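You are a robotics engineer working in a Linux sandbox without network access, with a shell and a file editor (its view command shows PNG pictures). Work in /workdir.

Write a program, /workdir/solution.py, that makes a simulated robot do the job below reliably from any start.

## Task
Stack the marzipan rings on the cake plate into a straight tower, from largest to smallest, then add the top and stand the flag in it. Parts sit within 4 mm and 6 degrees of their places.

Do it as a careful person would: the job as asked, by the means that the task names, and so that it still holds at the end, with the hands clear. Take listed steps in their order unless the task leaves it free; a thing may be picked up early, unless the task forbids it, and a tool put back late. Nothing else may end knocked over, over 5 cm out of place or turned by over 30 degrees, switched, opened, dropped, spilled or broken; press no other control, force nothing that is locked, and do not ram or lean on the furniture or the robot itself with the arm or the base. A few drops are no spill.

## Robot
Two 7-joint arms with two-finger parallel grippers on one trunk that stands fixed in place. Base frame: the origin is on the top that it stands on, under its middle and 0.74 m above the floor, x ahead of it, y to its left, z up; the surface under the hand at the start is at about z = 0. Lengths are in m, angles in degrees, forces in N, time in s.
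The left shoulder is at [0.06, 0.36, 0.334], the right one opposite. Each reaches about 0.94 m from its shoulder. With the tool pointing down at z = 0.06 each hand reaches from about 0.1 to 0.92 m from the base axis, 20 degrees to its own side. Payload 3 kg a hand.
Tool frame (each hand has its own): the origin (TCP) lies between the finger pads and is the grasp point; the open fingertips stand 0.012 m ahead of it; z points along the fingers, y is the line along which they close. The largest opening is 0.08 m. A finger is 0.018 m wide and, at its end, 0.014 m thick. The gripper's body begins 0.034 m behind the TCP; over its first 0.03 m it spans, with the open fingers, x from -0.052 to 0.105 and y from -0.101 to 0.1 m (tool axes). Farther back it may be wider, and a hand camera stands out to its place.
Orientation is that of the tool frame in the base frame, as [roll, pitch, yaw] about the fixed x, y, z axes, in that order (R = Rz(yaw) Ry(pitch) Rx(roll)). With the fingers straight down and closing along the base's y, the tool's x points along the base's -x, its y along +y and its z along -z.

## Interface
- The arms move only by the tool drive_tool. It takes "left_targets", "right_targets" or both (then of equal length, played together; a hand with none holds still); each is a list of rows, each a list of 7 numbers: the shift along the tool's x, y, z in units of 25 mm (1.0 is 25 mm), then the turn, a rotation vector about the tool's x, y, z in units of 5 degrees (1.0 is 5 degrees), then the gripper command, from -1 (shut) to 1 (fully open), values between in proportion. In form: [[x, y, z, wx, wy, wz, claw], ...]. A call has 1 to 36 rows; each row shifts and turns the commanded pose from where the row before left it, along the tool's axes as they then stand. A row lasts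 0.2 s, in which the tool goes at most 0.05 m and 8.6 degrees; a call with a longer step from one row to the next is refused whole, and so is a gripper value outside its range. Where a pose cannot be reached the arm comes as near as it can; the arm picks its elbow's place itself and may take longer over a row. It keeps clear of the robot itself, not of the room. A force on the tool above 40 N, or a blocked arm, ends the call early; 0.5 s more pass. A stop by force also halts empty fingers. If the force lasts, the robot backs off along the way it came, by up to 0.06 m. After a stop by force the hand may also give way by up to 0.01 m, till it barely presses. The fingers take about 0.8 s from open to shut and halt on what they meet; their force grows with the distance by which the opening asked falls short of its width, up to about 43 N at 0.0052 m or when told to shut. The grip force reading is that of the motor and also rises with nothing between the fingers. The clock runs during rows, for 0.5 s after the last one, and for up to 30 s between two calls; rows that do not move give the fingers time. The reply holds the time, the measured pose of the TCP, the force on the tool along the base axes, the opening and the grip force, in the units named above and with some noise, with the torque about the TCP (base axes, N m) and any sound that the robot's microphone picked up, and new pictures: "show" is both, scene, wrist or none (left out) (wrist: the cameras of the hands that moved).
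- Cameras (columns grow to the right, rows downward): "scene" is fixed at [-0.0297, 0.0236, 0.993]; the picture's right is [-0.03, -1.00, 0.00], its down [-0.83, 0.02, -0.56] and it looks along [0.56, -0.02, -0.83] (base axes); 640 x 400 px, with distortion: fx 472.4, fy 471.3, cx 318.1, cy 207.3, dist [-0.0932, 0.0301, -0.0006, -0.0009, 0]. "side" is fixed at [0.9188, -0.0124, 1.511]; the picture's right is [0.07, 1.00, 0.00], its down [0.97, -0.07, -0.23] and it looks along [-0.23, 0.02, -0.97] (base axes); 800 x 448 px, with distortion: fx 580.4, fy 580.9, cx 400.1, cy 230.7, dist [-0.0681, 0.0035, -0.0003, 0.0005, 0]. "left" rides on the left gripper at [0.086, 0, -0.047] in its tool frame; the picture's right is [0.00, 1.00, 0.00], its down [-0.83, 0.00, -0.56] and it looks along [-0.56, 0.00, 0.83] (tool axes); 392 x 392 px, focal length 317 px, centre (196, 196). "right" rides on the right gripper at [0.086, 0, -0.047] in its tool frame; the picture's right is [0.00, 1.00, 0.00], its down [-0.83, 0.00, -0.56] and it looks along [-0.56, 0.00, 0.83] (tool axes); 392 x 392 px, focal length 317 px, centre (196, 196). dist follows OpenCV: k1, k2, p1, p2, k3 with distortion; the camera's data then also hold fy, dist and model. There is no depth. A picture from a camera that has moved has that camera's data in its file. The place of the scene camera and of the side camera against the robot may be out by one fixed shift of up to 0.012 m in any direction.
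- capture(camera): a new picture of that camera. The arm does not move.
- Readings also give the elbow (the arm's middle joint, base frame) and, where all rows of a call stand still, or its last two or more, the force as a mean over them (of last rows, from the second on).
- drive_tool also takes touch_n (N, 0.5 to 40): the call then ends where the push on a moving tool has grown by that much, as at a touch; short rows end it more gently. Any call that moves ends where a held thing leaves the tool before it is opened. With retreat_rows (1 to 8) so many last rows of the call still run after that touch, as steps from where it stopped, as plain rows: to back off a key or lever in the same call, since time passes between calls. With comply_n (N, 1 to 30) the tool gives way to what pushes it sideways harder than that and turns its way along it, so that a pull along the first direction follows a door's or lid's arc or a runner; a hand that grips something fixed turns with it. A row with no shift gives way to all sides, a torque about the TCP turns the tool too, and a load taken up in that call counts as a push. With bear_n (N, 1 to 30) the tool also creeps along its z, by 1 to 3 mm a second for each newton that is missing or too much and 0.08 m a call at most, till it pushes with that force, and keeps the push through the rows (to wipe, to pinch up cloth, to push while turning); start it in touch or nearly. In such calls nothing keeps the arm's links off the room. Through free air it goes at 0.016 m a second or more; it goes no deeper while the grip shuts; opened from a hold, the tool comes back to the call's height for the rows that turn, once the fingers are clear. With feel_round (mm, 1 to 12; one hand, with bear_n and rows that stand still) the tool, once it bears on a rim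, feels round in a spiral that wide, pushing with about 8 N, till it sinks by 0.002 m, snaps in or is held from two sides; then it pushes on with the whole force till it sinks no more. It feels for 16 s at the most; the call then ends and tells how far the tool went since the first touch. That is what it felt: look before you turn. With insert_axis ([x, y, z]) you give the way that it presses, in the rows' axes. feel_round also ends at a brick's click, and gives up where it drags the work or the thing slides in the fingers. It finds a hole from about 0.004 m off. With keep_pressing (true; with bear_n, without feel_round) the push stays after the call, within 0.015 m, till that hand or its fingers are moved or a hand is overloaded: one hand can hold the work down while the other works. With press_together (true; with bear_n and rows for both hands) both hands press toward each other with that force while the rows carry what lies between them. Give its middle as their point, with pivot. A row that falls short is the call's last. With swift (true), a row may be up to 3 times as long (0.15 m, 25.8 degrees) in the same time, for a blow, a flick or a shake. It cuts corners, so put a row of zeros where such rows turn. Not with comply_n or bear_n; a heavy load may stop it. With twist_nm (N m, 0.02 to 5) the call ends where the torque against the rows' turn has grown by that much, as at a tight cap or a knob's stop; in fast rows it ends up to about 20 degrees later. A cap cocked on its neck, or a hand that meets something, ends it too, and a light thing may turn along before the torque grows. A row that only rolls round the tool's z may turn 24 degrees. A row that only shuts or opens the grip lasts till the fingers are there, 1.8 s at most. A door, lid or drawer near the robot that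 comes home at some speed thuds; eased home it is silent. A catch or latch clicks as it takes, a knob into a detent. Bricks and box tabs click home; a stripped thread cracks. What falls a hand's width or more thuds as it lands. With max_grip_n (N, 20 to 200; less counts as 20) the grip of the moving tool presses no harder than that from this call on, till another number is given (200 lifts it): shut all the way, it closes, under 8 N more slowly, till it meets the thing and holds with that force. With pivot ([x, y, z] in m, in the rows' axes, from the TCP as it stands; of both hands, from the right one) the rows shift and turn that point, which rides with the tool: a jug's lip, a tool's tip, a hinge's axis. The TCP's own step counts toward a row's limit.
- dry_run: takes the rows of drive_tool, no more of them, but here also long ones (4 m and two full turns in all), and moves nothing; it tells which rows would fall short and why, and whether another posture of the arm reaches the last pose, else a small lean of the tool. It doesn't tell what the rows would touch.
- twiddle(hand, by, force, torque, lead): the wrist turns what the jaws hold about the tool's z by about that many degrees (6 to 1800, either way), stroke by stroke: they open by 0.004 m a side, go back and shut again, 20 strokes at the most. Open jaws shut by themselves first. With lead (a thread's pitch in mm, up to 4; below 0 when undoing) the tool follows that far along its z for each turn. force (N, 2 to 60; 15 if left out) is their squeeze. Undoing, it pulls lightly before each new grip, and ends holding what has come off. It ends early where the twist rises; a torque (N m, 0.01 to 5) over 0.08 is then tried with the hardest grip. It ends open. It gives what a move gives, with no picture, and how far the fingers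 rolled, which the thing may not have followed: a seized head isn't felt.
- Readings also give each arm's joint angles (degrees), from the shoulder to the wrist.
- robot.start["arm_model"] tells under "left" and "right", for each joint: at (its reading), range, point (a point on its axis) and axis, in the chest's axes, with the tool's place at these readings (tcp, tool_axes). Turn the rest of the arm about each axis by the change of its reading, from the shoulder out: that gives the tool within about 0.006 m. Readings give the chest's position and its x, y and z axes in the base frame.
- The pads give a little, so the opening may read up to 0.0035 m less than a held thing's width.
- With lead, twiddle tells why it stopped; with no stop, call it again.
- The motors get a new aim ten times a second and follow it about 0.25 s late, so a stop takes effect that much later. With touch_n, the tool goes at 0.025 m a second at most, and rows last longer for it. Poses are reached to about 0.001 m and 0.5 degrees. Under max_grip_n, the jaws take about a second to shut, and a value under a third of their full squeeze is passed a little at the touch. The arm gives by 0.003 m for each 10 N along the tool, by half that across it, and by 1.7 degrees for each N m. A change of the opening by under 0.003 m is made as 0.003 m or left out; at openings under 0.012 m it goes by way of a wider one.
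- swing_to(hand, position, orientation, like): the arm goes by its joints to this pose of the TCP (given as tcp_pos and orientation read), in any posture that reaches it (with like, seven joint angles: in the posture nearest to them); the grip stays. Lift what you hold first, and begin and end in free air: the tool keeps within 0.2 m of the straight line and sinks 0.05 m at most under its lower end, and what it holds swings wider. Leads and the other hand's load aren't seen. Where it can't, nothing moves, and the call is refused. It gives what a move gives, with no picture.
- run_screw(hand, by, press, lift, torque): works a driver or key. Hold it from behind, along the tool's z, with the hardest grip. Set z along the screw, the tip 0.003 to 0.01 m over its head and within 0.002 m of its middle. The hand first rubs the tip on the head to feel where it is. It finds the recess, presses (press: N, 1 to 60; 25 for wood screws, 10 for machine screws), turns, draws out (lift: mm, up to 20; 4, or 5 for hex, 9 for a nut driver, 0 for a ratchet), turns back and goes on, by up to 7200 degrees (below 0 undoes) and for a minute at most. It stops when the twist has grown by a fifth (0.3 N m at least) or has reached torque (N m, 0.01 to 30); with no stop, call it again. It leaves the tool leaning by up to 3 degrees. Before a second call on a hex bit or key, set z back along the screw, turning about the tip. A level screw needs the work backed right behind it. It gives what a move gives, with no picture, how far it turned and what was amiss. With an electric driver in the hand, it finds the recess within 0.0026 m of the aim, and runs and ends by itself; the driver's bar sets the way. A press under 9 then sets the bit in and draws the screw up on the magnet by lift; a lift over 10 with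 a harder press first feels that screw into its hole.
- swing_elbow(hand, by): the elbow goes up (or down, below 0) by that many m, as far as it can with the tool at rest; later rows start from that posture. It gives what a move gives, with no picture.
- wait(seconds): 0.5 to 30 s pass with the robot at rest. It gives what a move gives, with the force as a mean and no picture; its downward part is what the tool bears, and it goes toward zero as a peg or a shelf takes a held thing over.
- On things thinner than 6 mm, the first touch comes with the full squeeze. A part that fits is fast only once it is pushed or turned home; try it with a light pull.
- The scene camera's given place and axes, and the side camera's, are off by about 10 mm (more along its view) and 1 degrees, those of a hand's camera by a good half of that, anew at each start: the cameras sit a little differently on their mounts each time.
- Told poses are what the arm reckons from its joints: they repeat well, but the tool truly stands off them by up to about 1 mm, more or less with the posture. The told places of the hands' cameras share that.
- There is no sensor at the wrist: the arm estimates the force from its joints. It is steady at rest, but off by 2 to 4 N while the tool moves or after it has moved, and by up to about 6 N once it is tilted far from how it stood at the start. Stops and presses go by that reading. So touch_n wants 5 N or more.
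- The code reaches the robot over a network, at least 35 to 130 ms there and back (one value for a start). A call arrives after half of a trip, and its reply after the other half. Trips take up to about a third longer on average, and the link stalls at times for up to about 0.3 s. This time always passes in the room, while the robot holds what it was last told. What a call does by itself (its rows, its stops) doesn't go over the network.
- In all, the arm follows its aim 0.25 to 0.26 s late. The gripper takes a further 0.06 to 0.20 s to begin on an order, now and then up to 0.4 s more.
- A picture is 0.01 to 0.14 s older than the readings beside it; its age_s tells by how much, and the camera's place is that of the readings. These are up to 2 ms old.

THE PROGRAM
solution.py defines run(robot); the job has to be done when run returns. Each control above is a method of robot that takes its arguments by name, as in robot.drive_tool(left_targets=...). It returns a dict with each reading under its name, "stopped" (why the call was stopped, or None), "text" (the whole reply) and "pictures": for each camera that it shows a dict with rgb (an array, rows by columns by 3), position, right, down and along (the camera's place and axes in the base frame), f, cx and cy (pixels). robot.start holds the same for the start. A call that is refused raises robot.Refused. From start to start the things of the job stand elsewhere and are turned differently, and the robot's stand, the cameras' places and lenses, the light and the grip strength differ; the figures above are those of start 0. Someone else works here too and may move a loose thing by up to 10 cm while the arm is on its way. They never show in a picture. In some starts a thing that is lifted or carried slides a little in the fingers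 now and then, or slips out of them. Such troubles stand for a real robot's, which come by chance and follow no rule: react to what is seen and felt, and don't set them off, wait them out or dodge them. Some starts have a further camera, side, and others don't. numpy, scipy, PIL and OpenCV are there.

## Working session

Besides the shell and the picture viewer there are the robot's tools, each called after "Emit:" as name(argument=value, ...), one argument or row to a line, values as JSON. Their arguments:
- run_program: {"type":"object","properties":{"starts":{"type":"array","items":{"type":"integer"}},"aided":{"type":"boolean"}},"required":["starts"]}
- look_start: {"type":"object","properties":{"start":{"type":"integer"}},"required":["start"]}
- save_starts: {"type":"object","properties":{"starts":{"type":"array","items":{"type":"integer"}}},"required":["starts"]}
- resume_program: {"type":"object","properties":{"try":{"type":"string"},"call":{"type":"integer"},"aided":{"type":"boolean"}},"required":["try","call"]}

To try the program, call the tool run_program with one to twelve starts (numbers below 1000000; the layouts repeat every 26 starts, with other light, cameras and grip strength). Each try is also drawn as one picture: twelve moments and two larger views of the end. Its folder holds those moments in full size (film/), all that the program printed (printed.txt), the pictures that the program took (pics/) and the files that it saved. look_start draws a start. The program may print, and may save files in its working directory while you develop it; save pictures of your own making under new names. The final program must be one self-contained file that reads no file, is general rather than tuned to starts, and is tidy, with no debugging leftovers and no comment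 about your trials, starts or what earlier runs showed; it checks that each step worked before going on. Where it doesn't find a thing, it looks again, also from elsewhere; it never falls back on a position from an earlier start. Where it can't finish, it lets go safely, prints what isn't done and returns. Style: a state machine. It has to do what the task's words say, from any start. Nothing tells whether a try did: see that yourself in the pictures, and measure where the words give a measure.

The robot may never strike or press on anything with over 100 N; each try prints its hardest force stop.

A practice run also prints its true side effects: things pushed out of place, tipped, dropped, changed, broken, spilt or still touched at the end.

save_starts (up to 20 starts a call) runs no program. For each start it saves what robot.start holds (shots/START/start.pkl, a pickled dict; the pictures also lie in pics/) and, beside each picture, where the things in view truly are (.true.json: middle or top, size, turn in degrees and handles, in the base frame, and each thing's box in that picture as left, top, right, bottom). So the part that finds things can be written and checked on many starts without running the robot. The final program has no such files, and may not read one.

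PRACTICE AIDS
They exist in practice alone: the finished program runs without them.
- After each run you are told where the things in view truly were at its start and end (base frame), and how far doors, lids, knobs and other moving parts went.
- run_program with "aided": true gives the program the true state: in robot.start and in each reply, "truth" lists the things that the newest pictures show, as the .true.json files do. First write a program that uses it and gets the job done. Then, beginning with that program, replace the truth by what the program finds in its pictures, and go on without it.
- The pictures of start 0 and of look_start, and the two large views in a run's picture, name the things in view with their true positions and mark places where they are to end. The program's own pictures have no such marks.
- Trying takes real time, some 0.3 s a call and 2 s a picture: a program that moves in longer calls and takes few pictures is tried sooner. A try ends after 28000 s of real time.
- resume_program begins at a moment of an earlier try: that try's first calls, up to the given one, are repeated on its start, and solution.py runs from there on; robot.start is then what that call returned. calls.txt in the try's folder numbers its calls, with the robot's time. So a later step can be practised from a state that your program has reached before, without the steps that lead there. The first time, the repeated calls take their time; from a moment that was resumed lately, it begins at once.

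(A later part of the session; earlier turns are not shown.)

View /workdir/v/z.png

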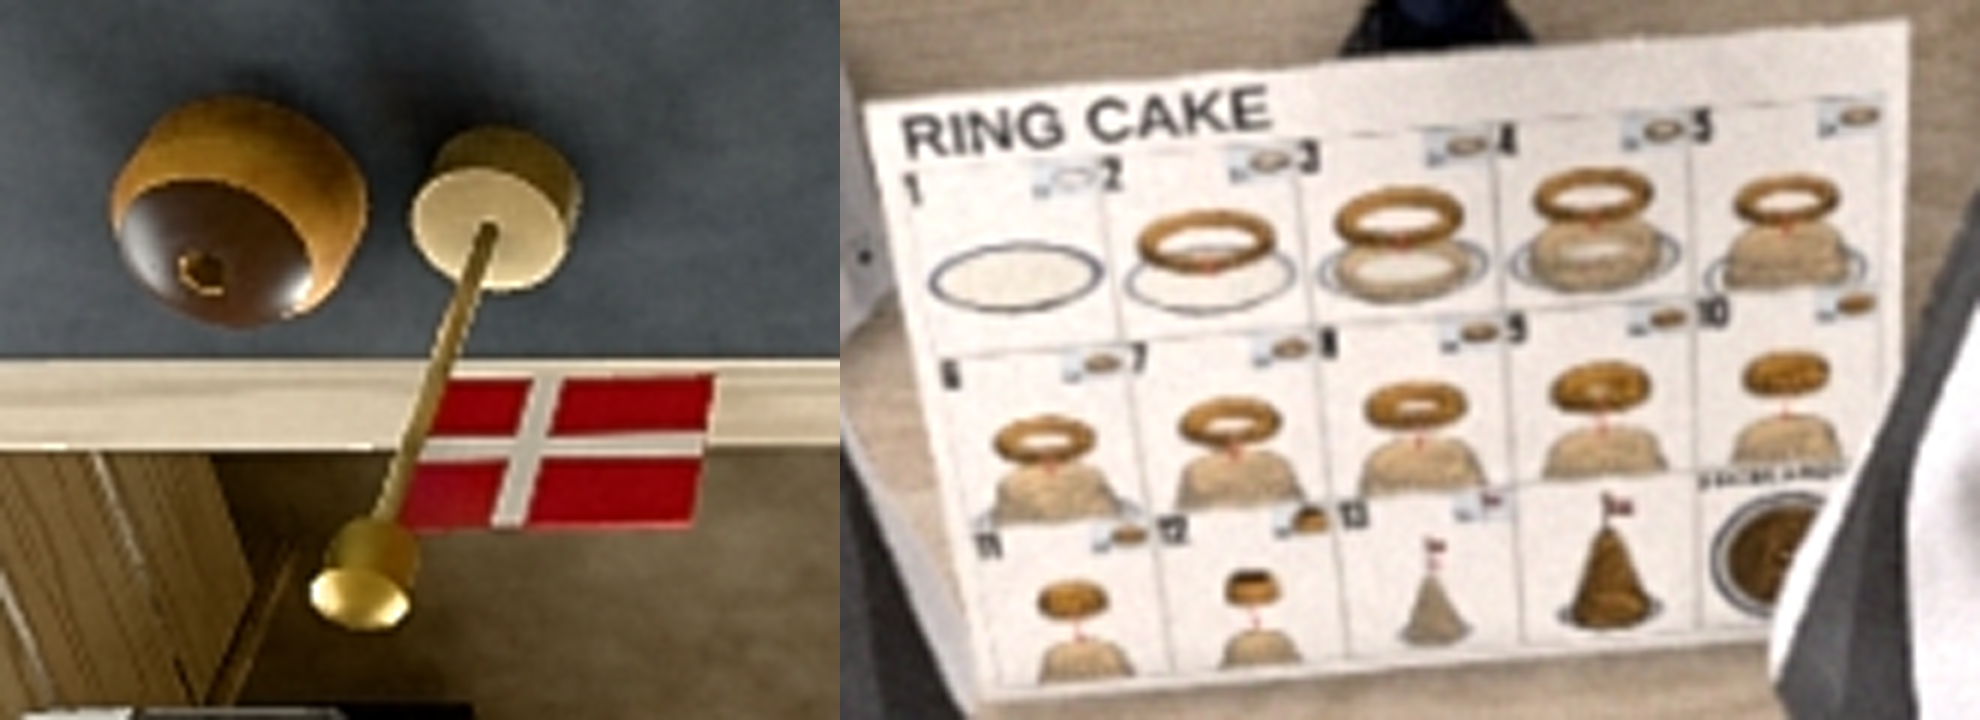

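```bash
cd /workdir; mkdir -p dev; cat > dev/explore_lib.py <<'E'
import numpy as np, pickle
from scipy.spatial.transform import Rotation as Rot
DOWN=np.diag([-1.,1,-1])
def Rz(d): return Rot.from_euler('z',d,degrees=True).as_matrix()
def Ry(d): return Rot.from_euler('y',d,degrees=True).as_matrix()
def Rx(d): return Rot.from_euler('x',d,degrees=True).as_matrix()
CAM=np.array([0.086,0,-0.047]); AL=np.array([-0.5628,0,0.8266])
class B:
    def __init__(s,robot):
        s.r=robot; s.last=robot.start; s.claw={'left':1.,'right':1.}; s.log=[]; s.truth=robot.start.get('truth')
    def pose(s,h):
        return np.array(s.last[h+'_tcp_pos']),Rot.from_euler('xyz',s.last[h+'_orientation'],degrees=True).as_matrix()
    def note(s,tag,rep):
        s.last={**s.last,**rep}
        s.log.append((tag,rep))
        if rep.get('truth'): s.truth=rep['truth']
    def go(s,h,p,R=None,claw=None,step=0.04,show='none',tag='',still=1,**kw):
        p0,R0=s.pose(h); p=np.array(p,float)
        if R is None: R=R0
        if claw is not None: s.claw[h]=claw
        rv=Rot.from_matrix(R0.T@R).as_rotvec()
        n=int(max(1,np.ceil(np.linalg.norm(p-p0)/step),np.ceil(np.degrees(np.linalg.norm(rv))/8)))
        rows=[]
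        for i in range(n):
            Ri=R0@Rot.from_rotvec(rv*i/n).as_matrix()
            rows.append([*(Ri.T@(p-p0)/n/0.025),*(np.degrees(rv)/n/5),s.claw[h]])
        rows+=[[0]*6+[s.claw[h]]]*still
        rows=[[float(v) for v in r] for r in rows]
        rep=s.r.drive_tool(**{h+'_targets':rows},show=show,**kw)
        s.note(tag,rep)
        p1,R1=s.pose(h)
        print(tag,h,'t',rep['time_s'],'err',np.round((p1-p)*1000,1),np.round(np.degrees(Rot.from_matrix(R.T@R1).as_rotvec()),2),'F',rep[h+'_contact_force'],'gap',rep[h+'_finger_gap'],rep[h+'_grasp_force'],rep['stopped'],'q',rep[h+'_joint angles'])
        return rep
    def view(s,h,target,dist,yaw,pitch=0,roll=0,tag='view'):
        R=Rz(yaw)@DOWN@Ry(pitch)@Rx(roll)
        c=np.array(target)-R@AL*dist
        return s.go(h,c-R@CAM,R,show='wrist',tag=tag)
    def cap(s,c,tag=''):
        rep=s.r.capture(camera=c); s.note(tag,rep); return rep
    def save(s):
        pickle.dump((s.r.start,s.log),open('log.pkl','wb'))
E
cat dev/explore_lib.py > solution.py; cat >> solution.py <<'E'
def run(robot):
    b=B(robot)
    T=robot.start['truth']; print(type(T), T if not isinstance(T,list) else T[0])
    T=T['things'] if isinstance(T,dict) else T
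    def get(n,d=None): return [np.array(o['centre']) for o in T if n in o['name'] and (d is None or abs(o['size'][0]-d)<.002)][0]
    try:
        b.go('left',[0.5,0.42,0.35],DOWN)
        plate=get('plate'); top=get('top'); flag=get('flag')
        h='right'
        for yaw,pitch,d in [(0,0,.45),(0,30,.45),(45,20,.4),(90,0,.4),(90,30,.35),(135,10,.35),(-45,10,.35)]:
            b.view(h,[0.52,-0.2,0.02],d,yaw,pitch)
        r=get('ring',.085)
        for yaw,pitch,d in [(0,0,.2),(0,25,.2),(90,0,.2),(90,-25,.22)]:
            b.view(h,r,d,yaw,pitch)
        for yaw,pitch,d in [(90,0,.24),(45,0,.24),(0,0,.24)]:
            b.view(h,top,d,yaw,pitch)
        for yaw,pitch,d in [(0,0,.26),(90,0,.26),(90,-25,.26)]:
            b.view(h,flag+[0,-.02,0.01],d,yaw,pitch)
        for yaw,pitch,d in [(90,0,.3),(90,-20,.3),(45,25,.3),(0,10,.3)]:
            b.view(h,plate,d,yaw,pitch)
        rep=b.cap('scene'); print(rep.keys(), rep['text'])
        print(robot.dry_run(right_targets=[[0,0,-4,0,0,0,1],[-30,0,0,0,0,0,1]]))
    finally: b.save()
E
```

```text
(no output)
```

Emit:
run_program(
  starts=[0],
  aided=true,
)

```text
start 0: the program ran to its end; ended at 30 s after 24 calls; force stops 0; side effects: none; picture: runs/003_start0/film.png
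truly, at the start (base frame, m): blue-rimmed cake plate middle [0.465, -0.006, 0.02], turned 90.0 degrees; marzipan ring middle [0.384, -0.417, 0.018], turned 97.0 degrees; marzipan ring middle [0.42, 0.179, 0.02], turned 90.0 degrees; marzipan ring middle [0.649, -0.418, 0.018], turned 159.0 degrees; marzipan ring middle [0.337, 0.388, 0.018], turned 23.0 degrees; marzipan ring middle [0.399, -0.197, 0.02], turned -11.0 degrees; marzipan ring middle [0.541, 0.434, 0.017], turned -63.0 degrees; marzipan ring middle [0.517, -0.171, 0.02], turned -93.0 degrees; marzipan ring middle [0.586, 0.223, 0.02], turned 90.0 degrees; marzipan ring middle [0.659, -0.161, 0.02], turned -85.0 degrees; marzipan ring middle [0.675, 0.15, 0.02], turned 128.0 degrees; marzipan top middle [0.657, -0.069, 0.024], turned -156.0 degrees; cake flag middle [0.635, 0.064, 0.064], turned 90.0 degrees; cake board middle [0.51, -0.006, 0.013], turned 90.0 degrees
truly, at the end (base frame, m): blue-rimmed cake plate middle [0.465, -0.006, 0.02], turned 90.0 degrees; marzipan ring middle [0.384, -0.417, 0.018], turned 97.0 degrees; marzipan ring middle [0.42, 0.179, 0.02], turned 90.0 degrees; marzipan ring middle [0.649, -0.418, 0.018], turned 159.0 degrees; marzipan ring middle [0.337, 0.388, 0.018], turned 23.0 degrees; marzipan ring middle [0.399, -0.197, 0.02], turned -11.0 degrees; marzipan ring middle [0.541, 0.434, 0.017], turned -63.0 degrees; marzipan ring middle [0.517, -0.171, 0.02], turned -93.0 degrees; marzipan ring middle [0.586, 0.223, 0.02], turned 90.0 degrees; marzipan ring middle [0.659, -0.161, 0.02], turned -85.0 degrees; marzipan ring middle [0.675, 0.15, 0.02], turned 128.0 degrees; marzipan top middle [0.657, -0.069, 0.024], turned -156.0 degrees; cake flag middle [0.635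, 0.064, 0.064], turned 90.0 degrees; cake board middle [0.51, -0.006, 0.013], turned 90.0 degrees; ring cake leaflet middle [0.184, -0.023, 0.133], turned 90.0 degrees
degrees about the base axes)', 'right hand would fall short': 'row 2 (row 2: joint 2, 7 at its end (1 is at the shoulder); short by 0.73 m and 0.0 degrees; no clear posture reaches the last pose from here; it does with the tool turned by [-15.0, -26.0, -3.0] degrees about the base axes)', 'truth': [{'name': 'blue-rimmed cake plate', 'centre': [0.465, -0.006, 0.02], 'size': [0.184, 0.184, 0.018], 'yaw': 90.0, 'tilt': 0, 'foot_top_z': [0.011, 0.029]}, {'name': 'marzipan ring', 'centre': [0.384, -0.417, 0.018], 'size': [0.145, 0.145, 0.017], 'yaw': 97.0, 'tilt': 8, 'foot_top_z': [-0.005, 0.041]}, {'name': 'marzipan ring', 'centre': [0.42, 0.179, 0.02], 'size': [0.135, 0.135, 0.017], 'yaw': 90.0, 'tilt': 0, 'foot_top_z': [0.011, 0.028]}, {'name': 'marzipan ring', 'centre': [0.649, -0.418, 0.018], 'size': [0.125, 0.125, 0.017], 'yaw': 159.0, 'tilt': 9, 'foot_top_z': [-0.004, 0.04]}, {'name': 'marzipan ring', 'centre': [0.337, 0.388, 0.018], 'size': [0.115, 0.115, 0.017], 'yaw': 23.0, 'tilt': 9, 'foot_top_z': [-0.004, 0.039]}, {'name': 'marzipan ring', 'centre': [0.399, -0.197, 0.02], 'size': [0.105, 0.105, 0.017], 'yaw': -11.0, 'tilt': 0, 'foot_top_z': [0.011, 0.028]}, {'name': 'marzipan ring', 'centre': [0.541, 0.434, 0.017], 'size': [0.095, 0.095, 0.017], 'yaw': -63.0, 'tilt': 11, 'foot_top_z': [-0.003, 0.038]}, {'name': 'marzipan ring', 'centre': [0.517, -0.171, 0.02], 'size': [0.085, 0.085, 0.017], 'yaw': -93.0, 'tilt': 0, 'foot_top_z': [0.011, 0.028]}, {'name': 'marzipan ring', 'centre': [0.586, 0.223, 0.02], 'size': [0.075, 0.075, 0.017], 'yaw': 90.0, 'tilt': 0, 'foot_top_z': [0.011, 0.028]}, {'name': 'marzipan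 ring', 'centre': [0.659, -0.161, 0.02], 'size': [0.065, 0.065, 0.017], 'yaw': -85.0, 'tilt': 0, 'foot_top_z': [0.011, 0.028]}, {'name': 'marzipan ring', 'centre': [0.675, 0.15, 0.02], 'size': [0.055, 0.055, 0.017], 'yaw': 128.0, 'tilt': 0, 'foot_top_z': [0.011, 0.028]}, {'name': 'marzipan top', 'centre': [0.657, -0.069, 0.024], 'size': [0.042, 0.042, 0.026], 'yaw': -156.0, 'tilt': 0, 'foot_top_z': [0.011, 0.037]}, {'name': 'cake flag', 'centre': [0.635, 0.064, 0.064], 'size': [0.053, 0.013, 0.106], 'yaw': 90.0, 'tilt': 1, 'foot_top_z': [0.01, 0.117]}, {'name': 'cake board', 'centre': [0.51, -0.006, 0.013], 'size': [0.86, 0.34, 0.025], 'yaw': 90.0, 'tilt': 0, 'foot_top_z': [0.0, 0.025]}, {'name': 'ring cake leaflet', 'centre': [0.184, -0.023, 0.133], 'size': [0.42, 0.193, 0.265], 'yaw': 90.0, 'tilt': 0, 'foot_top_z': [0.0, 0.265]}], 'pictures': {}}
```

```bash
cd /workdir; ls runs/003_start0 runs/003_start0/pics | head -60; cut -c1-900 runs/003_start0/printed.txt; cat runs/003_start0/calls.txt | cut -c1-200 | head -8
cat > dev/sheet.py <<'E'
import sys,glob,cv2,numpy as np,os
def sheet(ims,cols,fn,labels=None,sc=1):
    out=[]
    for i,im in enumerate(ims):
        im=cv2.resize(im,None,fx=sc,fy=sc,interpolation=cv2.INTER_AREA if sc<1 else cv2.INTER_CUBIC)
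        if labels: cv2.putText(im,str(labels[i]),(4,16),0,0.5,(0,255,255),1)
        out.append(im)
    H=max(i.shape[0] for i in out);W=max(i.shape[1] for i in out)
    out=[cv2.copyMakeBorder(i,0,H-i.shape[0],0,W-i.shape[1],0) for i in out]
    while len(out)%cols: out.append(out[0]*0)
    cv2.imwrite(fn,np.vstack([np.hstack(out[r:r+cols]) for r in range(0,len(out),cols)]))
if __name__=='__main__':
    fn,cols,sc=sys.argv[1],int(sys.argv[2]),float(sys.argv[3]); fs=sys.argv[4:]
    sheet([cv2.imread(f) for f in fs],cols,fn,[os.path.basename(f)[:-4] for f in fs],sc)
E
python3 dev/sheet.py v/a.png 5 1 $(ls runs/003_start0/pics/*right.png | tail -21|head -20)
```

```text
runs/003_start0:
calls.txt
film
film.png
log.pkl
pics
printed.txt
solution.py

runs/003_start0/pics:
000_left.json
000_left.png
000_right.json
000_right.png
000_scene.json
000_scene.png
000_side.json
000_side.png
002_right.json
002_right.png
003_right.json
003_right.png
005_right.json
005_right.png
006_right.json
006_right.png
007_right.json
007_right.png
009_right.json
009_right.png
010_right.json
010_right.png
012_right.json
012_right.png
013_right.json
013_right.png
014_right.json
014_right.png
015_right.json
015_right.png
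016_right.json
016_right.png
017_right.json
017_right.png
018_right.json
018_right.png
020_right.json
020_right.png
021_right.json
021_right.png
022_right.json
022_right.png
023_right.json
023_right.png
024_right.json
024_right.png
025_right.json
025_right.png
026_right.json
026_right.png
<class 'list'> {'name': 'blue-rimmed cake plate', 'centre': [0.465, -0.006, 0.02], 'size': [0.184, 0.184, 0.018], 'yaw': 90.0, 'tilt': 0, 'foot_top_z': [0.011, 0.029]}
 left t 2.2 err [-0.2  0.4  0.1] [ 0.  -0.1  0. ] F [-0.3, -0.7, 0.3] gap 0.08 0.1 None q [0.3, -19.0, -7.5, 136.0, -2.7, 62.7, -5.6]
view right t 4.1 err [ 0.1 -0.4 -0.1] [ 0.  -0.1  0. ] F [0.0, -0.6, -0.1] gap 0.08 0.2 None q [14.9, -40.9, 12.3, 153.3, 8.7, 67.1, 20.9]
view right t 5.9 err [ 0.6 -0.4 -0.3] [-0.25  0.2   0.09] F [-0.5, -2.2, 1.4] gap 0.08 0.1 None q [9.2, 9.7, 6.3, 96.2, 7.2, 103.2, 15.7]
view right t 7.8 err [-0.8  0.2 -0. ] [-0.   0.2 -0. ] F [1.1, -0.6, 0.0] gap 0.08 0.0 None q [11.3, -4.6, 9.3, 121.3, -7.6, 81.8, -22.3]
view right t 10.0 err [0.6 0.1 0.9] [ 0.1 -0.1  0. ] F [0.1, -1.6, 1.6] gap 0.08 0.1 None q [8.5, -13.1, -5.7, 137.4, -1.4, 55.4, -86.3]
view right t 11.8 err [-0.2  0.4 -0.2] [0.15 0.   0.09] F [0.3, -2.7, -0.3] gap 0.08 0.0 None q [17.5, 2.9, 13.6, 121.9, -27.3, 73.7, -46.6]
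view right t 13.9 err [ 0.2 -1.3 -0.8] [ 0.   0.1 -0. ] F [0.4, -0.8, 1.0] gap 0.08 0.1 None q [10.5, -3.2, 3.9, 132.5, -11.8, 46.1, -112.8]
view right t 18.9 err [ 16.1 -15.    0.3] [-5.27  0.11 32.1 ] F [0.8, -3.5, -0.1] gap 0.08 0.0 None q [120.2, -98.7, -68.5, 131.9, -76.5, 103.3, -208.8]
view right t 19.7 err [ -3.1   3.2 140. ] [-6.52  8.62 77.36] F [1.4, -3.5, 0.1] gap 0.08 0.2 None q [120.1, -98.7, -68.5, 132.1, -76.4, 103.2, -208.7]
view right t 20.5 err [-56.2   4.9 138.8] [-23.14 -12.43  74.21] F [0.8, -3.4, 0.3] gap 0.08 0.0 None q [120.1, -98.7, -68.6, 132.2, -76.5, 103.0, -208.5]
view right t 21.2 err [-30.5  32.1 139.1] [-13.76   2.29 166.52] F [0.6, -3.1, 0.3] gap 0.08 0.0 None q [120.5, -98.3, -68.6, 132.0, -76.4, 103.3, -208.9]
view right t 22.0 err [-31.7  97.8 151.3] [ 22.69   6.34 166.09] F [0.7, -2.8, 0.2] gap 0.08 0.0 None q [120.5, -98.2, -68.6, 132.1, -76.4, 103.3, -208.7]
view right t 22.8 err [-171.5  -45.5  102.1] [-13.76   2.29 166.52] F [0.3, -2.6, 0.2] gap 0.08 0.0 None q [120.7, -98.2, -68.7, 132.0, -76.4, 103.2, -208.6]
view right t 23.5 err [-137.5  -59.4  101.8] [ -9.86   5.52 121.19] F [-0.2, -2.5, 0.7] gap 0.08 0.0 None q [120.6, -98.1, -68.7, 132.4, -76.7, 103.0, -209.0]
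view right t 24.3 err [-122.8  -92.6  100.8] [-6.22  7.87 76.42] F [0.0, -1.9, 1.2] gap 0.08 0.0 None q [121.0, -98.8, -68.6, 132.3, -77.2, 103.6, -208.8]
view right t 25.0 err [ -89.3 -203.6   34.5] [-5.82  7.62 75.93] F [0.8, -2.3, 1.4] gap 0.08 0.0 None q [121.5, -98.4, -68.6, 131.9, -77.1, 103.8, -209.0]
view right t 25.8 err [-150.1 -141.9   34.5] [-12.87   1.72 165.63] F [0.7, -2.6, 0.8] gap 0.08 0.1 None q [121.7, -98.3, -68.6, 131.9, -77.1, 103.7, -208.8]
view right t 26.6 err [-150.   -75.8   76.8] [ 23.35   6.07 164.97] F [0.2, -2.6, 1.2] gap 0.08 0.1 None q [121.9, -98.1, -68.6, 131.8, -77.0, 103.7, -208.7]
view right t 27.3 err [ 19.  -67.4  56.5] [-12.83   1.77 165.13] F [0.9, -1.9, 1.7] gap 0.08 0.1 None q [122.3, -98.8, -68.3, 131.8, -77.3, 104.3, -209.0]
view right t 28.1 err [18.  -3.5 97. ] [ 16.07   5.38 165.2 ] F [1.7, -2.0, 1.5] gap 0.08 0.0 None q [122.2, -98.8, -68.3, 132.0, -77.2, 104.3, -208.8]
view right t 28.9 err [   9.9 -155.1   40. ] [-34.64  -9.74 115.87] F [1.2, -1.2, 1.9] gap 0.08 0.0 None q [122.7, -98.3, -68.4, 131.8, -77.1, 104.4, -208.5]
view right t 29.6 err [  62.7 -147.    45. ] [-11.84  -1.23  74.13] F [0.9, -1.5, 1.2] gap 0.08 0.1 None q [122.8, -98.3, -68.4, 131.8, -77.1, 104.4, -208.8]
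dict_keys(['stopped', 'text', 'taken', 'truth', 'pictures']) taken
{'stopped': None, 'text': 'right hand would fall short: row 2 (row 2: joint 2, 7 at its end (1 is at the shoulder); short by 0.73 m and 0.0 degrees; no clear posture reaches the last pose from here; it does with the tool turned by [-15.0, -26.0, -3.0] degrees about the base axes)', 'right hand would fall short': 'row 2 (row 2: joint 2, 7 at its end (1 is at the shoulder); short by 0.73 m and 0.0 degrees; no clear posture reaches the last pose from here; it does with the tool turned by [-15.0, -26.0, -3.0] degrees about the base axes)', 'truth': [{'name': 'blue-rimmed cake plate', 'centre': [0.465, -0.006, 0.02], 'size': [0.184, 0.184, 0.018], 'yaw': 90.0, 'tilt': 0, 'foot_top_z': [0.011, 0.029]}, {'name': 'marzipan ring', 'centre': [0.384, -0.417, 0.018], 'size': [0.145, 0.145, 0.017], 'yaw': 97.0, 'tilt': 8, 'foot_top_z': [-0.005, 0.041]}, {'name': 'marzipan ring', 'centre': [0.42, 0.17
1 2.2 s drive_tool
2 4.1 s drive_tool
3 5.9 s drive_tool
4 7.8 s drive_tool
5 10.0 s drive_tool
6 11.8 s drive_tool
7 13.9 s drive_tool
8 18.9 s drive_tool
```

View /workdir/v/a.png

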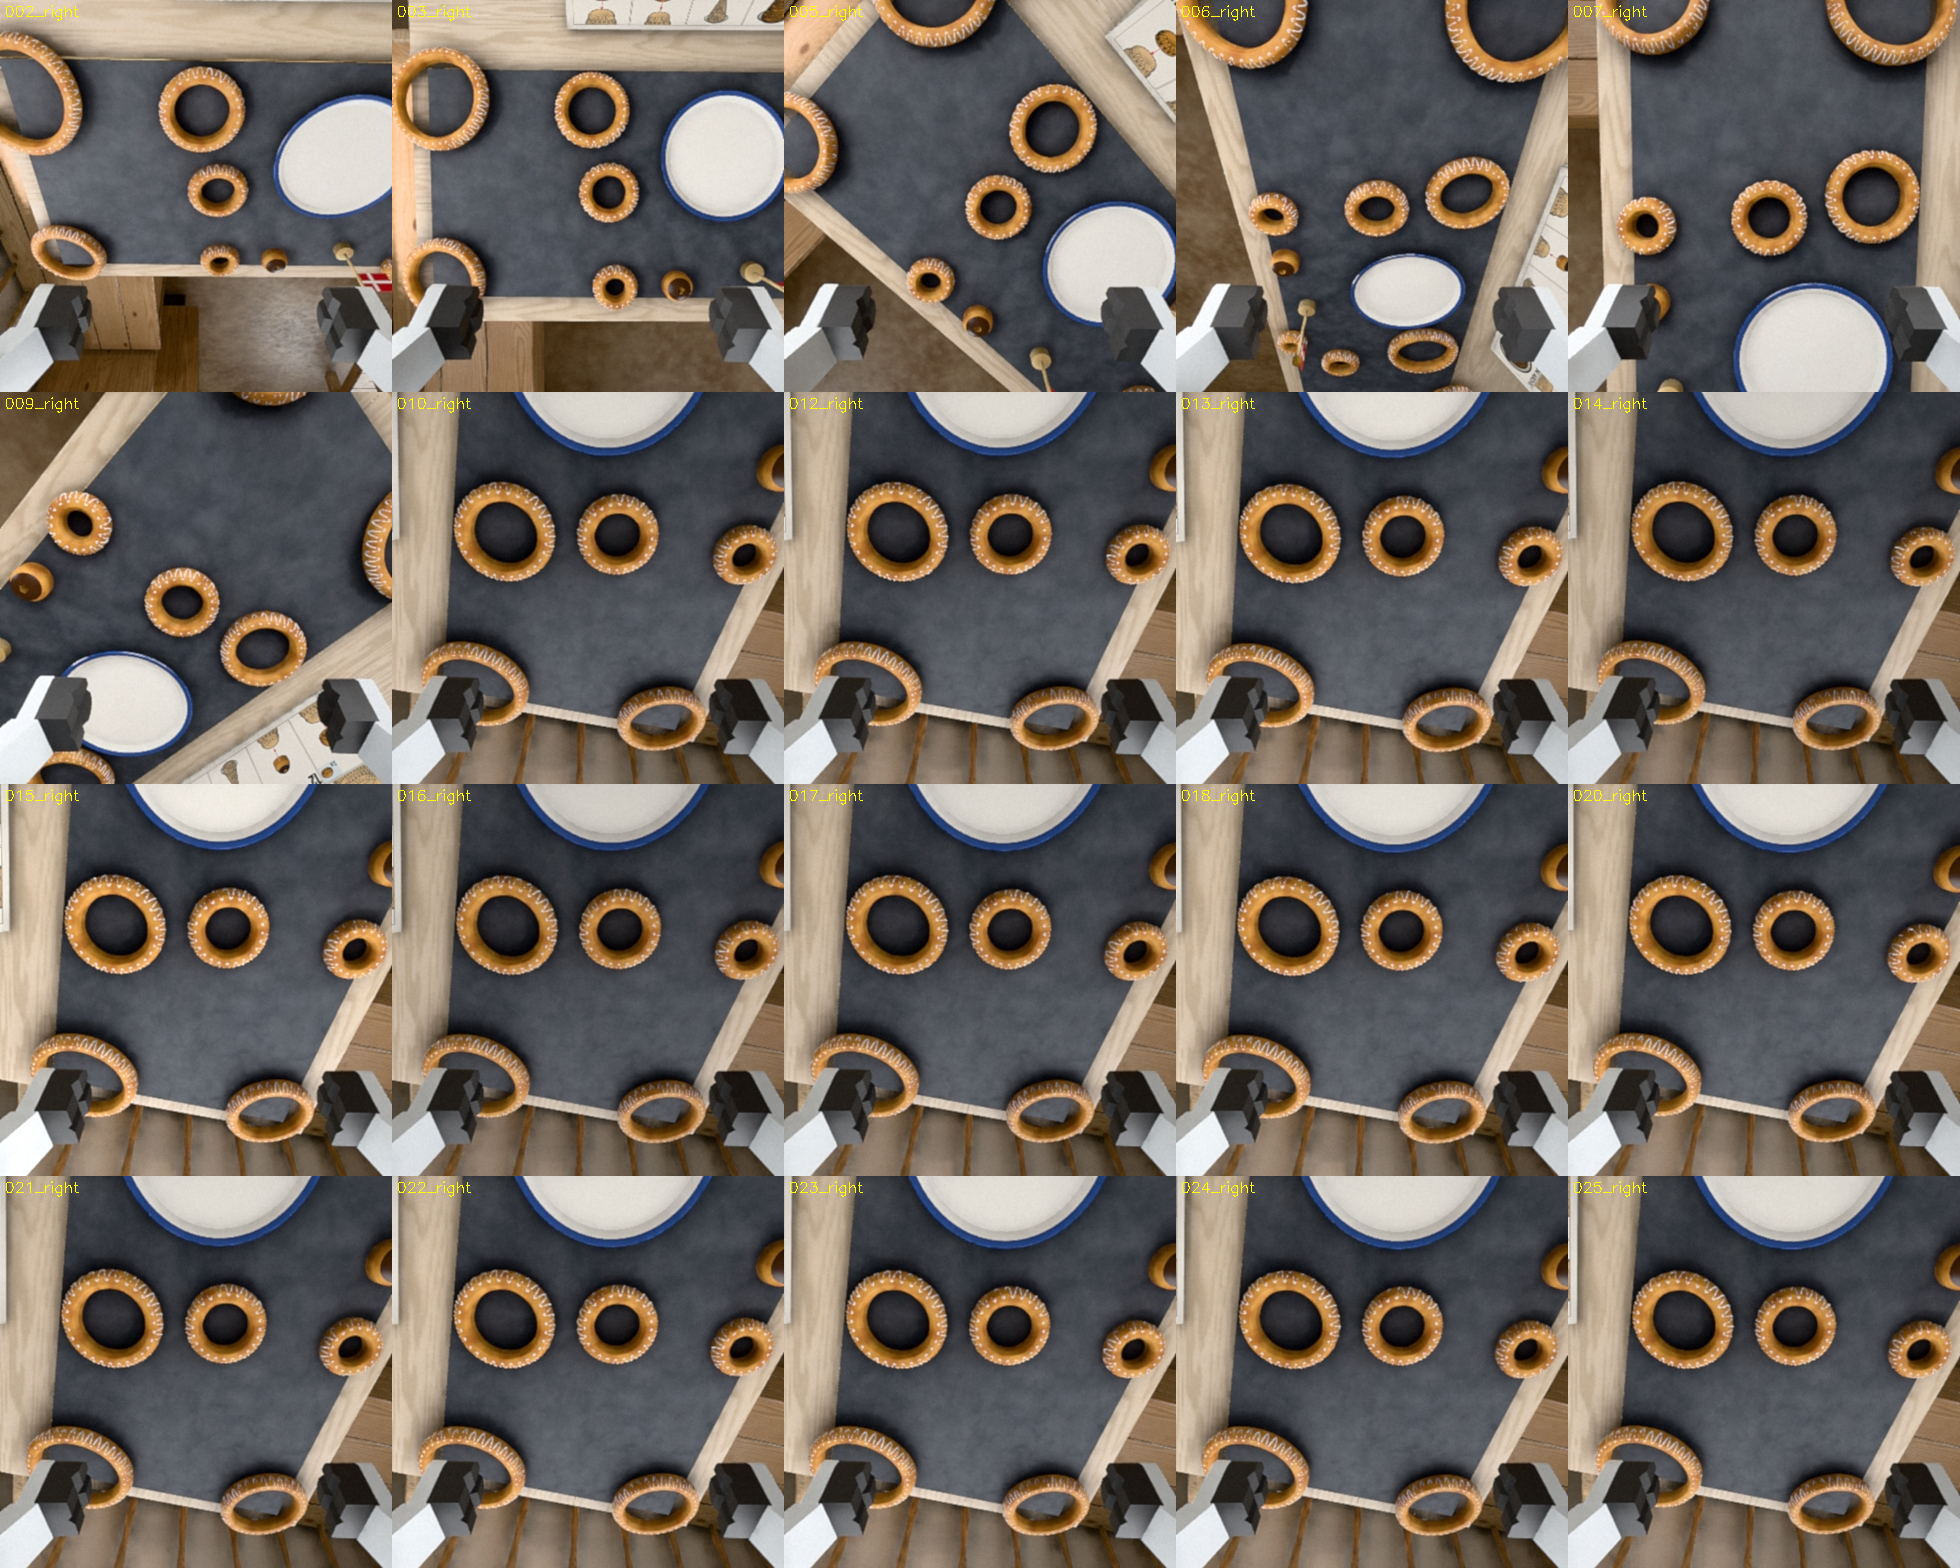

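```bash
cd /workdir; python3 - <<'E'
s=open('dev/explore_lib.py').read()
old=s[s.index("        rv=Rot.from_matrix(R0.T@R)"):s.index("        rows+=[[0]*6")]
new='''        def split(R):
            z=-R[:,2]; ax=np.cross([0,0,1],z); n=np.linalg.norm(ax)
            t=ax/n*np.arctan2(n,z[2]) if n>1e-9 else np.zeros(3)
            Y=Rot.from_rotvec(-t).as_matrix()@R@DOWN
            y=np.degrees(np.arctan2(Y[1,0],Y[0,0])); mid=55 if h=='right' else -55
            return t,(y-mid+180)%360-180+mid
        t0,y0=split(R0); t1,y1=split(R)
        n=int(max(1,np.ceil(np.linalg.norm(p-p0)/step),np.ceil((np.degrees(np.linalg.norm(t1-t0))+abs(y1-y0))/8)))
        Rs=[Rot.from_rotvec(t0+(t1-t0)*i/n).as_matrix()@Rz(y0+(y1-y0)*i/n)@DOWN for i in range(n+1)]
        rows=[]
        for i in range(n):
            rows.append([*(Rs[i].T@(p-p0)/n/0.025),*(np.degrees(Rot.from_matrix(Rs[i].T@Rs[i+1]).as_rotvec())/5),s.claw[h]])
'''
open('dev/explore_lib.py','w').write(s.replace(old,new))
E
cat dev/explore_lib.py > solution.py; cat >> solution.py <<'E'
def run(robot):
    b=B(robot)
    T=robot.start['truth']
    def get(n,d=None): return [np.array(o['centre']) for o in T if n in o['name'] and (d is None or abs(o['size'][0]-d)<.002)][0]
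    try:
        b.go('left',[0.5,0.42,0.35],DOWN)
        plate=get('plate'); top=get('top'); flag=get('flag')
        h='right'
        for yaw,pitch,d in [(0,30,.45),(45,20,.4),(90,0,.4),(135,10,.35),(-45,10,.35)]:
            b.view(h,[0.52,-0.2,0.02],d,yaw,pitch)
        r=get('ring',.085)
        for yaw,pitch,d in [(0,0,.17),(0,25,.17),(90,0,.17),(90,-25,.2)]:
            b.view(h,r,d,yaw,pitch)
        b.go(h,[0.6,-0.15,0.2],Rz(90)@DOWN)
        for yaw,pitch,d in [(90,-20,.16),(90,0,.24),(45,0,.24),(0,0,.24)]:
            b.view(h,top,d,yaw,pitch)
        b.go(h,[0.6,-0.05,0.22],DOWN)
        for yaw,pitch,d in [(0,0,.24),(90,0,.24),(90,-25,.22)]:
            b.view(h,flag+[0,-.02,0.01],d,yaw,pitch)
        for yaw,pitch,d in [(90,0,.3),(90,-20,.3),(45,25,.3),(0,10,.3)]:
            b.view(h,plate,d,yaw,pitch)
        # grasp the 105 ring by its wall
        r=get('ring',.105); R=Rz(30)@DOWN
        g=r+R[:,1]*-0.0425; g[2]=0.011+0.002+0.012
        b.go(h,g+[0,0,.1],R,claw=0.0,show='wrist',tag='above')
        b.go(h,g,R,step=.02,show='wrist',tag='at')
        b.go(h,g,R,claw=-1,still=6,show='wrist',tag='shut',max_grip_n=20)
        b.go(h,g+[0,0,.06],R,step=.02,show='both',tag='lift')
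        q=plate+R[:,1]*-0.0425; q[2]=.085
        b.go(h,q,R,show='both',tag='over')
        q[2]=.05
        b.go(h,q,R,show='wrist',tag='near')
        q[2]=.02
        b.go(h,q,R,step=.003,show='wrist',tag='touch',touch_n=5)
        p,_=b.pose(h); print(p)
        b.go(h,p,R,claw=-0.2,still=4,show='wrist',tag='open')
        b.go(h,p+[0,0,.1],R,show='both',tag='up')
    finally: b.save()
E
```

```text
(no output)
```

Emit:
run_program(
  starts=[0],
  aided=true,
)

```text
start 0: the program ran to its end; ended at 65 s after 32 calls; force stops 0; side effects: none; picture: runs/004_start0/film.png
truly, at the start (base frame, m): blue-rimmed cake plate middle [0.465, -0.006, 0.02], turned 90.0 degrees; marzipan ring middle [0.384, -0.417, 0.018], turned 97.0 degrees; marzipan ring middle [0.42, 0.179, 0.02], turned 90.0 degrees; marzipan ring middle [0.649, -0.418, 0.018], turned 159.0 degrees; marzipan ring middle [0.337, 0.388, 0.018], turned 23.0 degrees; marzipan ring middle [0.399, -0.197, 0.02], turned -11.0 degrees; marzipan ring middle [0.541, 0.434, 0.017], turned -63.0 degrees; marzipan ring middle [0.517, -0.171, 0.02], turned -93.0 degrees; marzipan ring middle [0.586, 0.223, 0.02], turned 90.0 degrees; marzipan ring middle [0.659, -0.161, 0.02], turned -85.0 degrees; marzipan ring middle [0.675, 0.15, 0.02], turned 128.0 degrees; marzipan top middle [0.657, -0.069, 0.024], turned -156.0 degrees; cake flag middle [0.635, 0.064, 0.064], turned 90.0 degrees; cake board middle [0.51, -0.006, 0.013], turned 90.0 degrees
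truly, at the end (base frame, m): blue-rimmed cake plate middle [0.465, -0.006, 0.02], turned 90.0 degrees; marzipan ring middle [0.384, -0.417, 0.018], turned 97.0 degrees; marzipan ring middle [0.42, 0.179, 0.02], turned 90.0 degrees; marzipan ring middle [0.649, -0.418, 0.018], turned 159.0 degrees; marzipan ring middle [0.337, 0.389, 0.017], turned 23.0 degrees; marzipan ring middle [0.465, -0.005, 0.031], turned -11.0 degrees; marzipan ring middle [0.541, 0.434, 0.017], turned -63.0 degrees; marzipan ring middle [0.517, -0.171, 0.02], turned -93.0 degrees; marzipan ring middle [0.586, 0.223, 0.02], turned 90.0 degrees; marzipan ring middle [0.659, -0.161, 0.02], turned -85.0 degrees; marzipan ring middle [0.675, 0.15, 0.02], turned 128.0 degrees; marzipan top middle [0.657, -0.069, 0.024], turned -156.0 degrees; cake flag middle [0.635, 0.064, 0.064], turned 90.0 degrees; cake board middle [0.51, -0.006, 0.013], turned 90.0 degrees; ring cake leaflet middle [0.184, -0.023, 0.133], turned 90.0 degrees
gap 0.08 0.0 None q [18.6, 20.2, 12.2, 109.0, -5.7, 51.5, 33.7]
view right t 36.8 err [ 0.4 -0.1  0.1] [-0.1  0.1 -0.3] F [0.9, -1.2, 0.6] gap 0.08 0.1 None q [25.3, 26.6, 14.0, 98.5, -7.3, 55.8, 41.7]
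view right t 40.0 err [-0.1 -0.2  0. ] [0.1 0.  0.1] F [0.2, -1.0, -0.1] gap 0.08 0.1 None q [9.6, 30.6, 26.2, 95.0, -15.4, 57.9, -49.0]
view right t 41.5 err [ 0.1 -0.1 -0.1] [ 0.12  0.1  -0.18] F [0.1, -0.7, 0.6] gap 0.08 0.0 None q [-12.9, 32.0, 40.8, 112.0, 5.2, 33.1, -72.7]
view right t 43.3 err [0.6 0.2 0.4] [ 0.1 -0.1  0.2] F [0.2, -0.4, -1.5] gap 0.08 0.0 None q [-8.3, -1.4, 42.1, 137.9, 1.5, 43.1, -57.2]
view right t 44.6 err [-1.1  0.2 -0. ] [ 0.07  0.1  -0.09] F [0.6, -0.5, -0.4] gap 0.08 0.1 None q [-8.6, -3.0, 33.8, 148.7, 40.2, 31.2, -99.1]
view right t 47.6 err [ 0.4  0.1 -0.2] [-0.22  0.2  -0.18] F [1.0, -1.9, 0.9] gap 0.08 0.0 None q [11.5, 24.4, 34.4, 101.7, -12.8, 83.7, 5.7]
view right t 50.2 err [0.4 0.5 1.1] [-0.13 -0.    0.2 ] F [1.3, -0.9, 0.4] gap 0.08 0.1 None q [9.6, 4.3, 33.4, 128.3, 5.4, 55.4, 39.9]
above right t 52.3 err [ 0.1  0.  -0.4] [-0.1  0.1  0. ] F [0.7, -0.4, -0.9] gap 0.0401 0.0 None q [-0.6, -2.6, 20.4, 159.5, 2.5, 23.1, -12.5]
at right t 54.1 err [ 0.2 -0.6  0. ] [ 0.2 -0.   0. ] F [-1.6, -1.6, 0.8] gap 0.0401 0.1 None q [6.3, 19.1, 7.2, 155.5, -25.2, 6.0, 8.1]
shut right t 56.1 err [ 0.3 -0.1  0.3] [-0.  -0.2  0. ] F [-1.0, -2.3, -0.5] gap 0.0167 19.4 None q [5.9, 19.1, 7.6, 155.6, -24.8, 5.7, 7.8]
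lift right t 57.4 err [ 0.3 -0.2  0. ] [ 0.2  0.2 -0. ] F [0.0, -2.0, -1.0] gap 0.0167 18.4 None q [-5.7, 6.2, 22.8, 158.8, -9.6, 15.9, -3.7]
over right t 59.4 err [-0.9  1.2  0.7] [-0.1  0.1 -0.4] F [-0.1, -2.1, -0.6] gap 0.0167 18.2 None q [13.3, 23.8, 21.9, 130.3, -18.1, 28.7, 19.0]
near right t 60.4 err [ 0.7 -0.5 -0.5] [-0.2 -0.2  0.2] F [-0.8, -0.7, 0.5] gap 0.0165 18.2 None q [15.6, 28.9, 18.6, 129.3, -21.4, 24.4, 21.8]
touch right t 62.3 err [ 0.   0.  15.7] [-0.2 -0.2  0.2] F [0.8, -1.0, 0.7] gap 0.0167 18.0 stopped in row 7 (right hand): the force on the tool changed by as much as was asked; the commanded pose now lies on the row's line, as far along as the tool got q [16.6, 30.8, 17.4, 128.7, -22.5, 23.0, 22.6]
[ 0.4863 -0.0428  0.0357]
open right t 63.8 err [ 0.   0.1 -0.1] [0.2 0.1 0.2] F [0.7, -1.4, -0.1] gap 0.0317 0.1 None q [17.1, 30.8, 17.1, 128.5, -22.7, 23.6, 23.0]
up right t 65.2 err [-0.1 -0.1  0.7] [ 0.2  0.2 -0.4] F [0.0, -2.1, 0.0] gap 0.0317 0.0 None q [11.2, 16.8, 24.9, 130.9, -12.7, 34.6, 15.3]
```

```bash
cd /workdir; python3 dev/sheet.py v/a.png 5 1 $(ls runs/004_start0/pics/*right.png | head -20 | tail -15);  python3 dev/sheet.py v/b.png 4 1.25 $(ls runs/004_start0/pics/*right.png | tail -8)
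```

```text
(no output)
```

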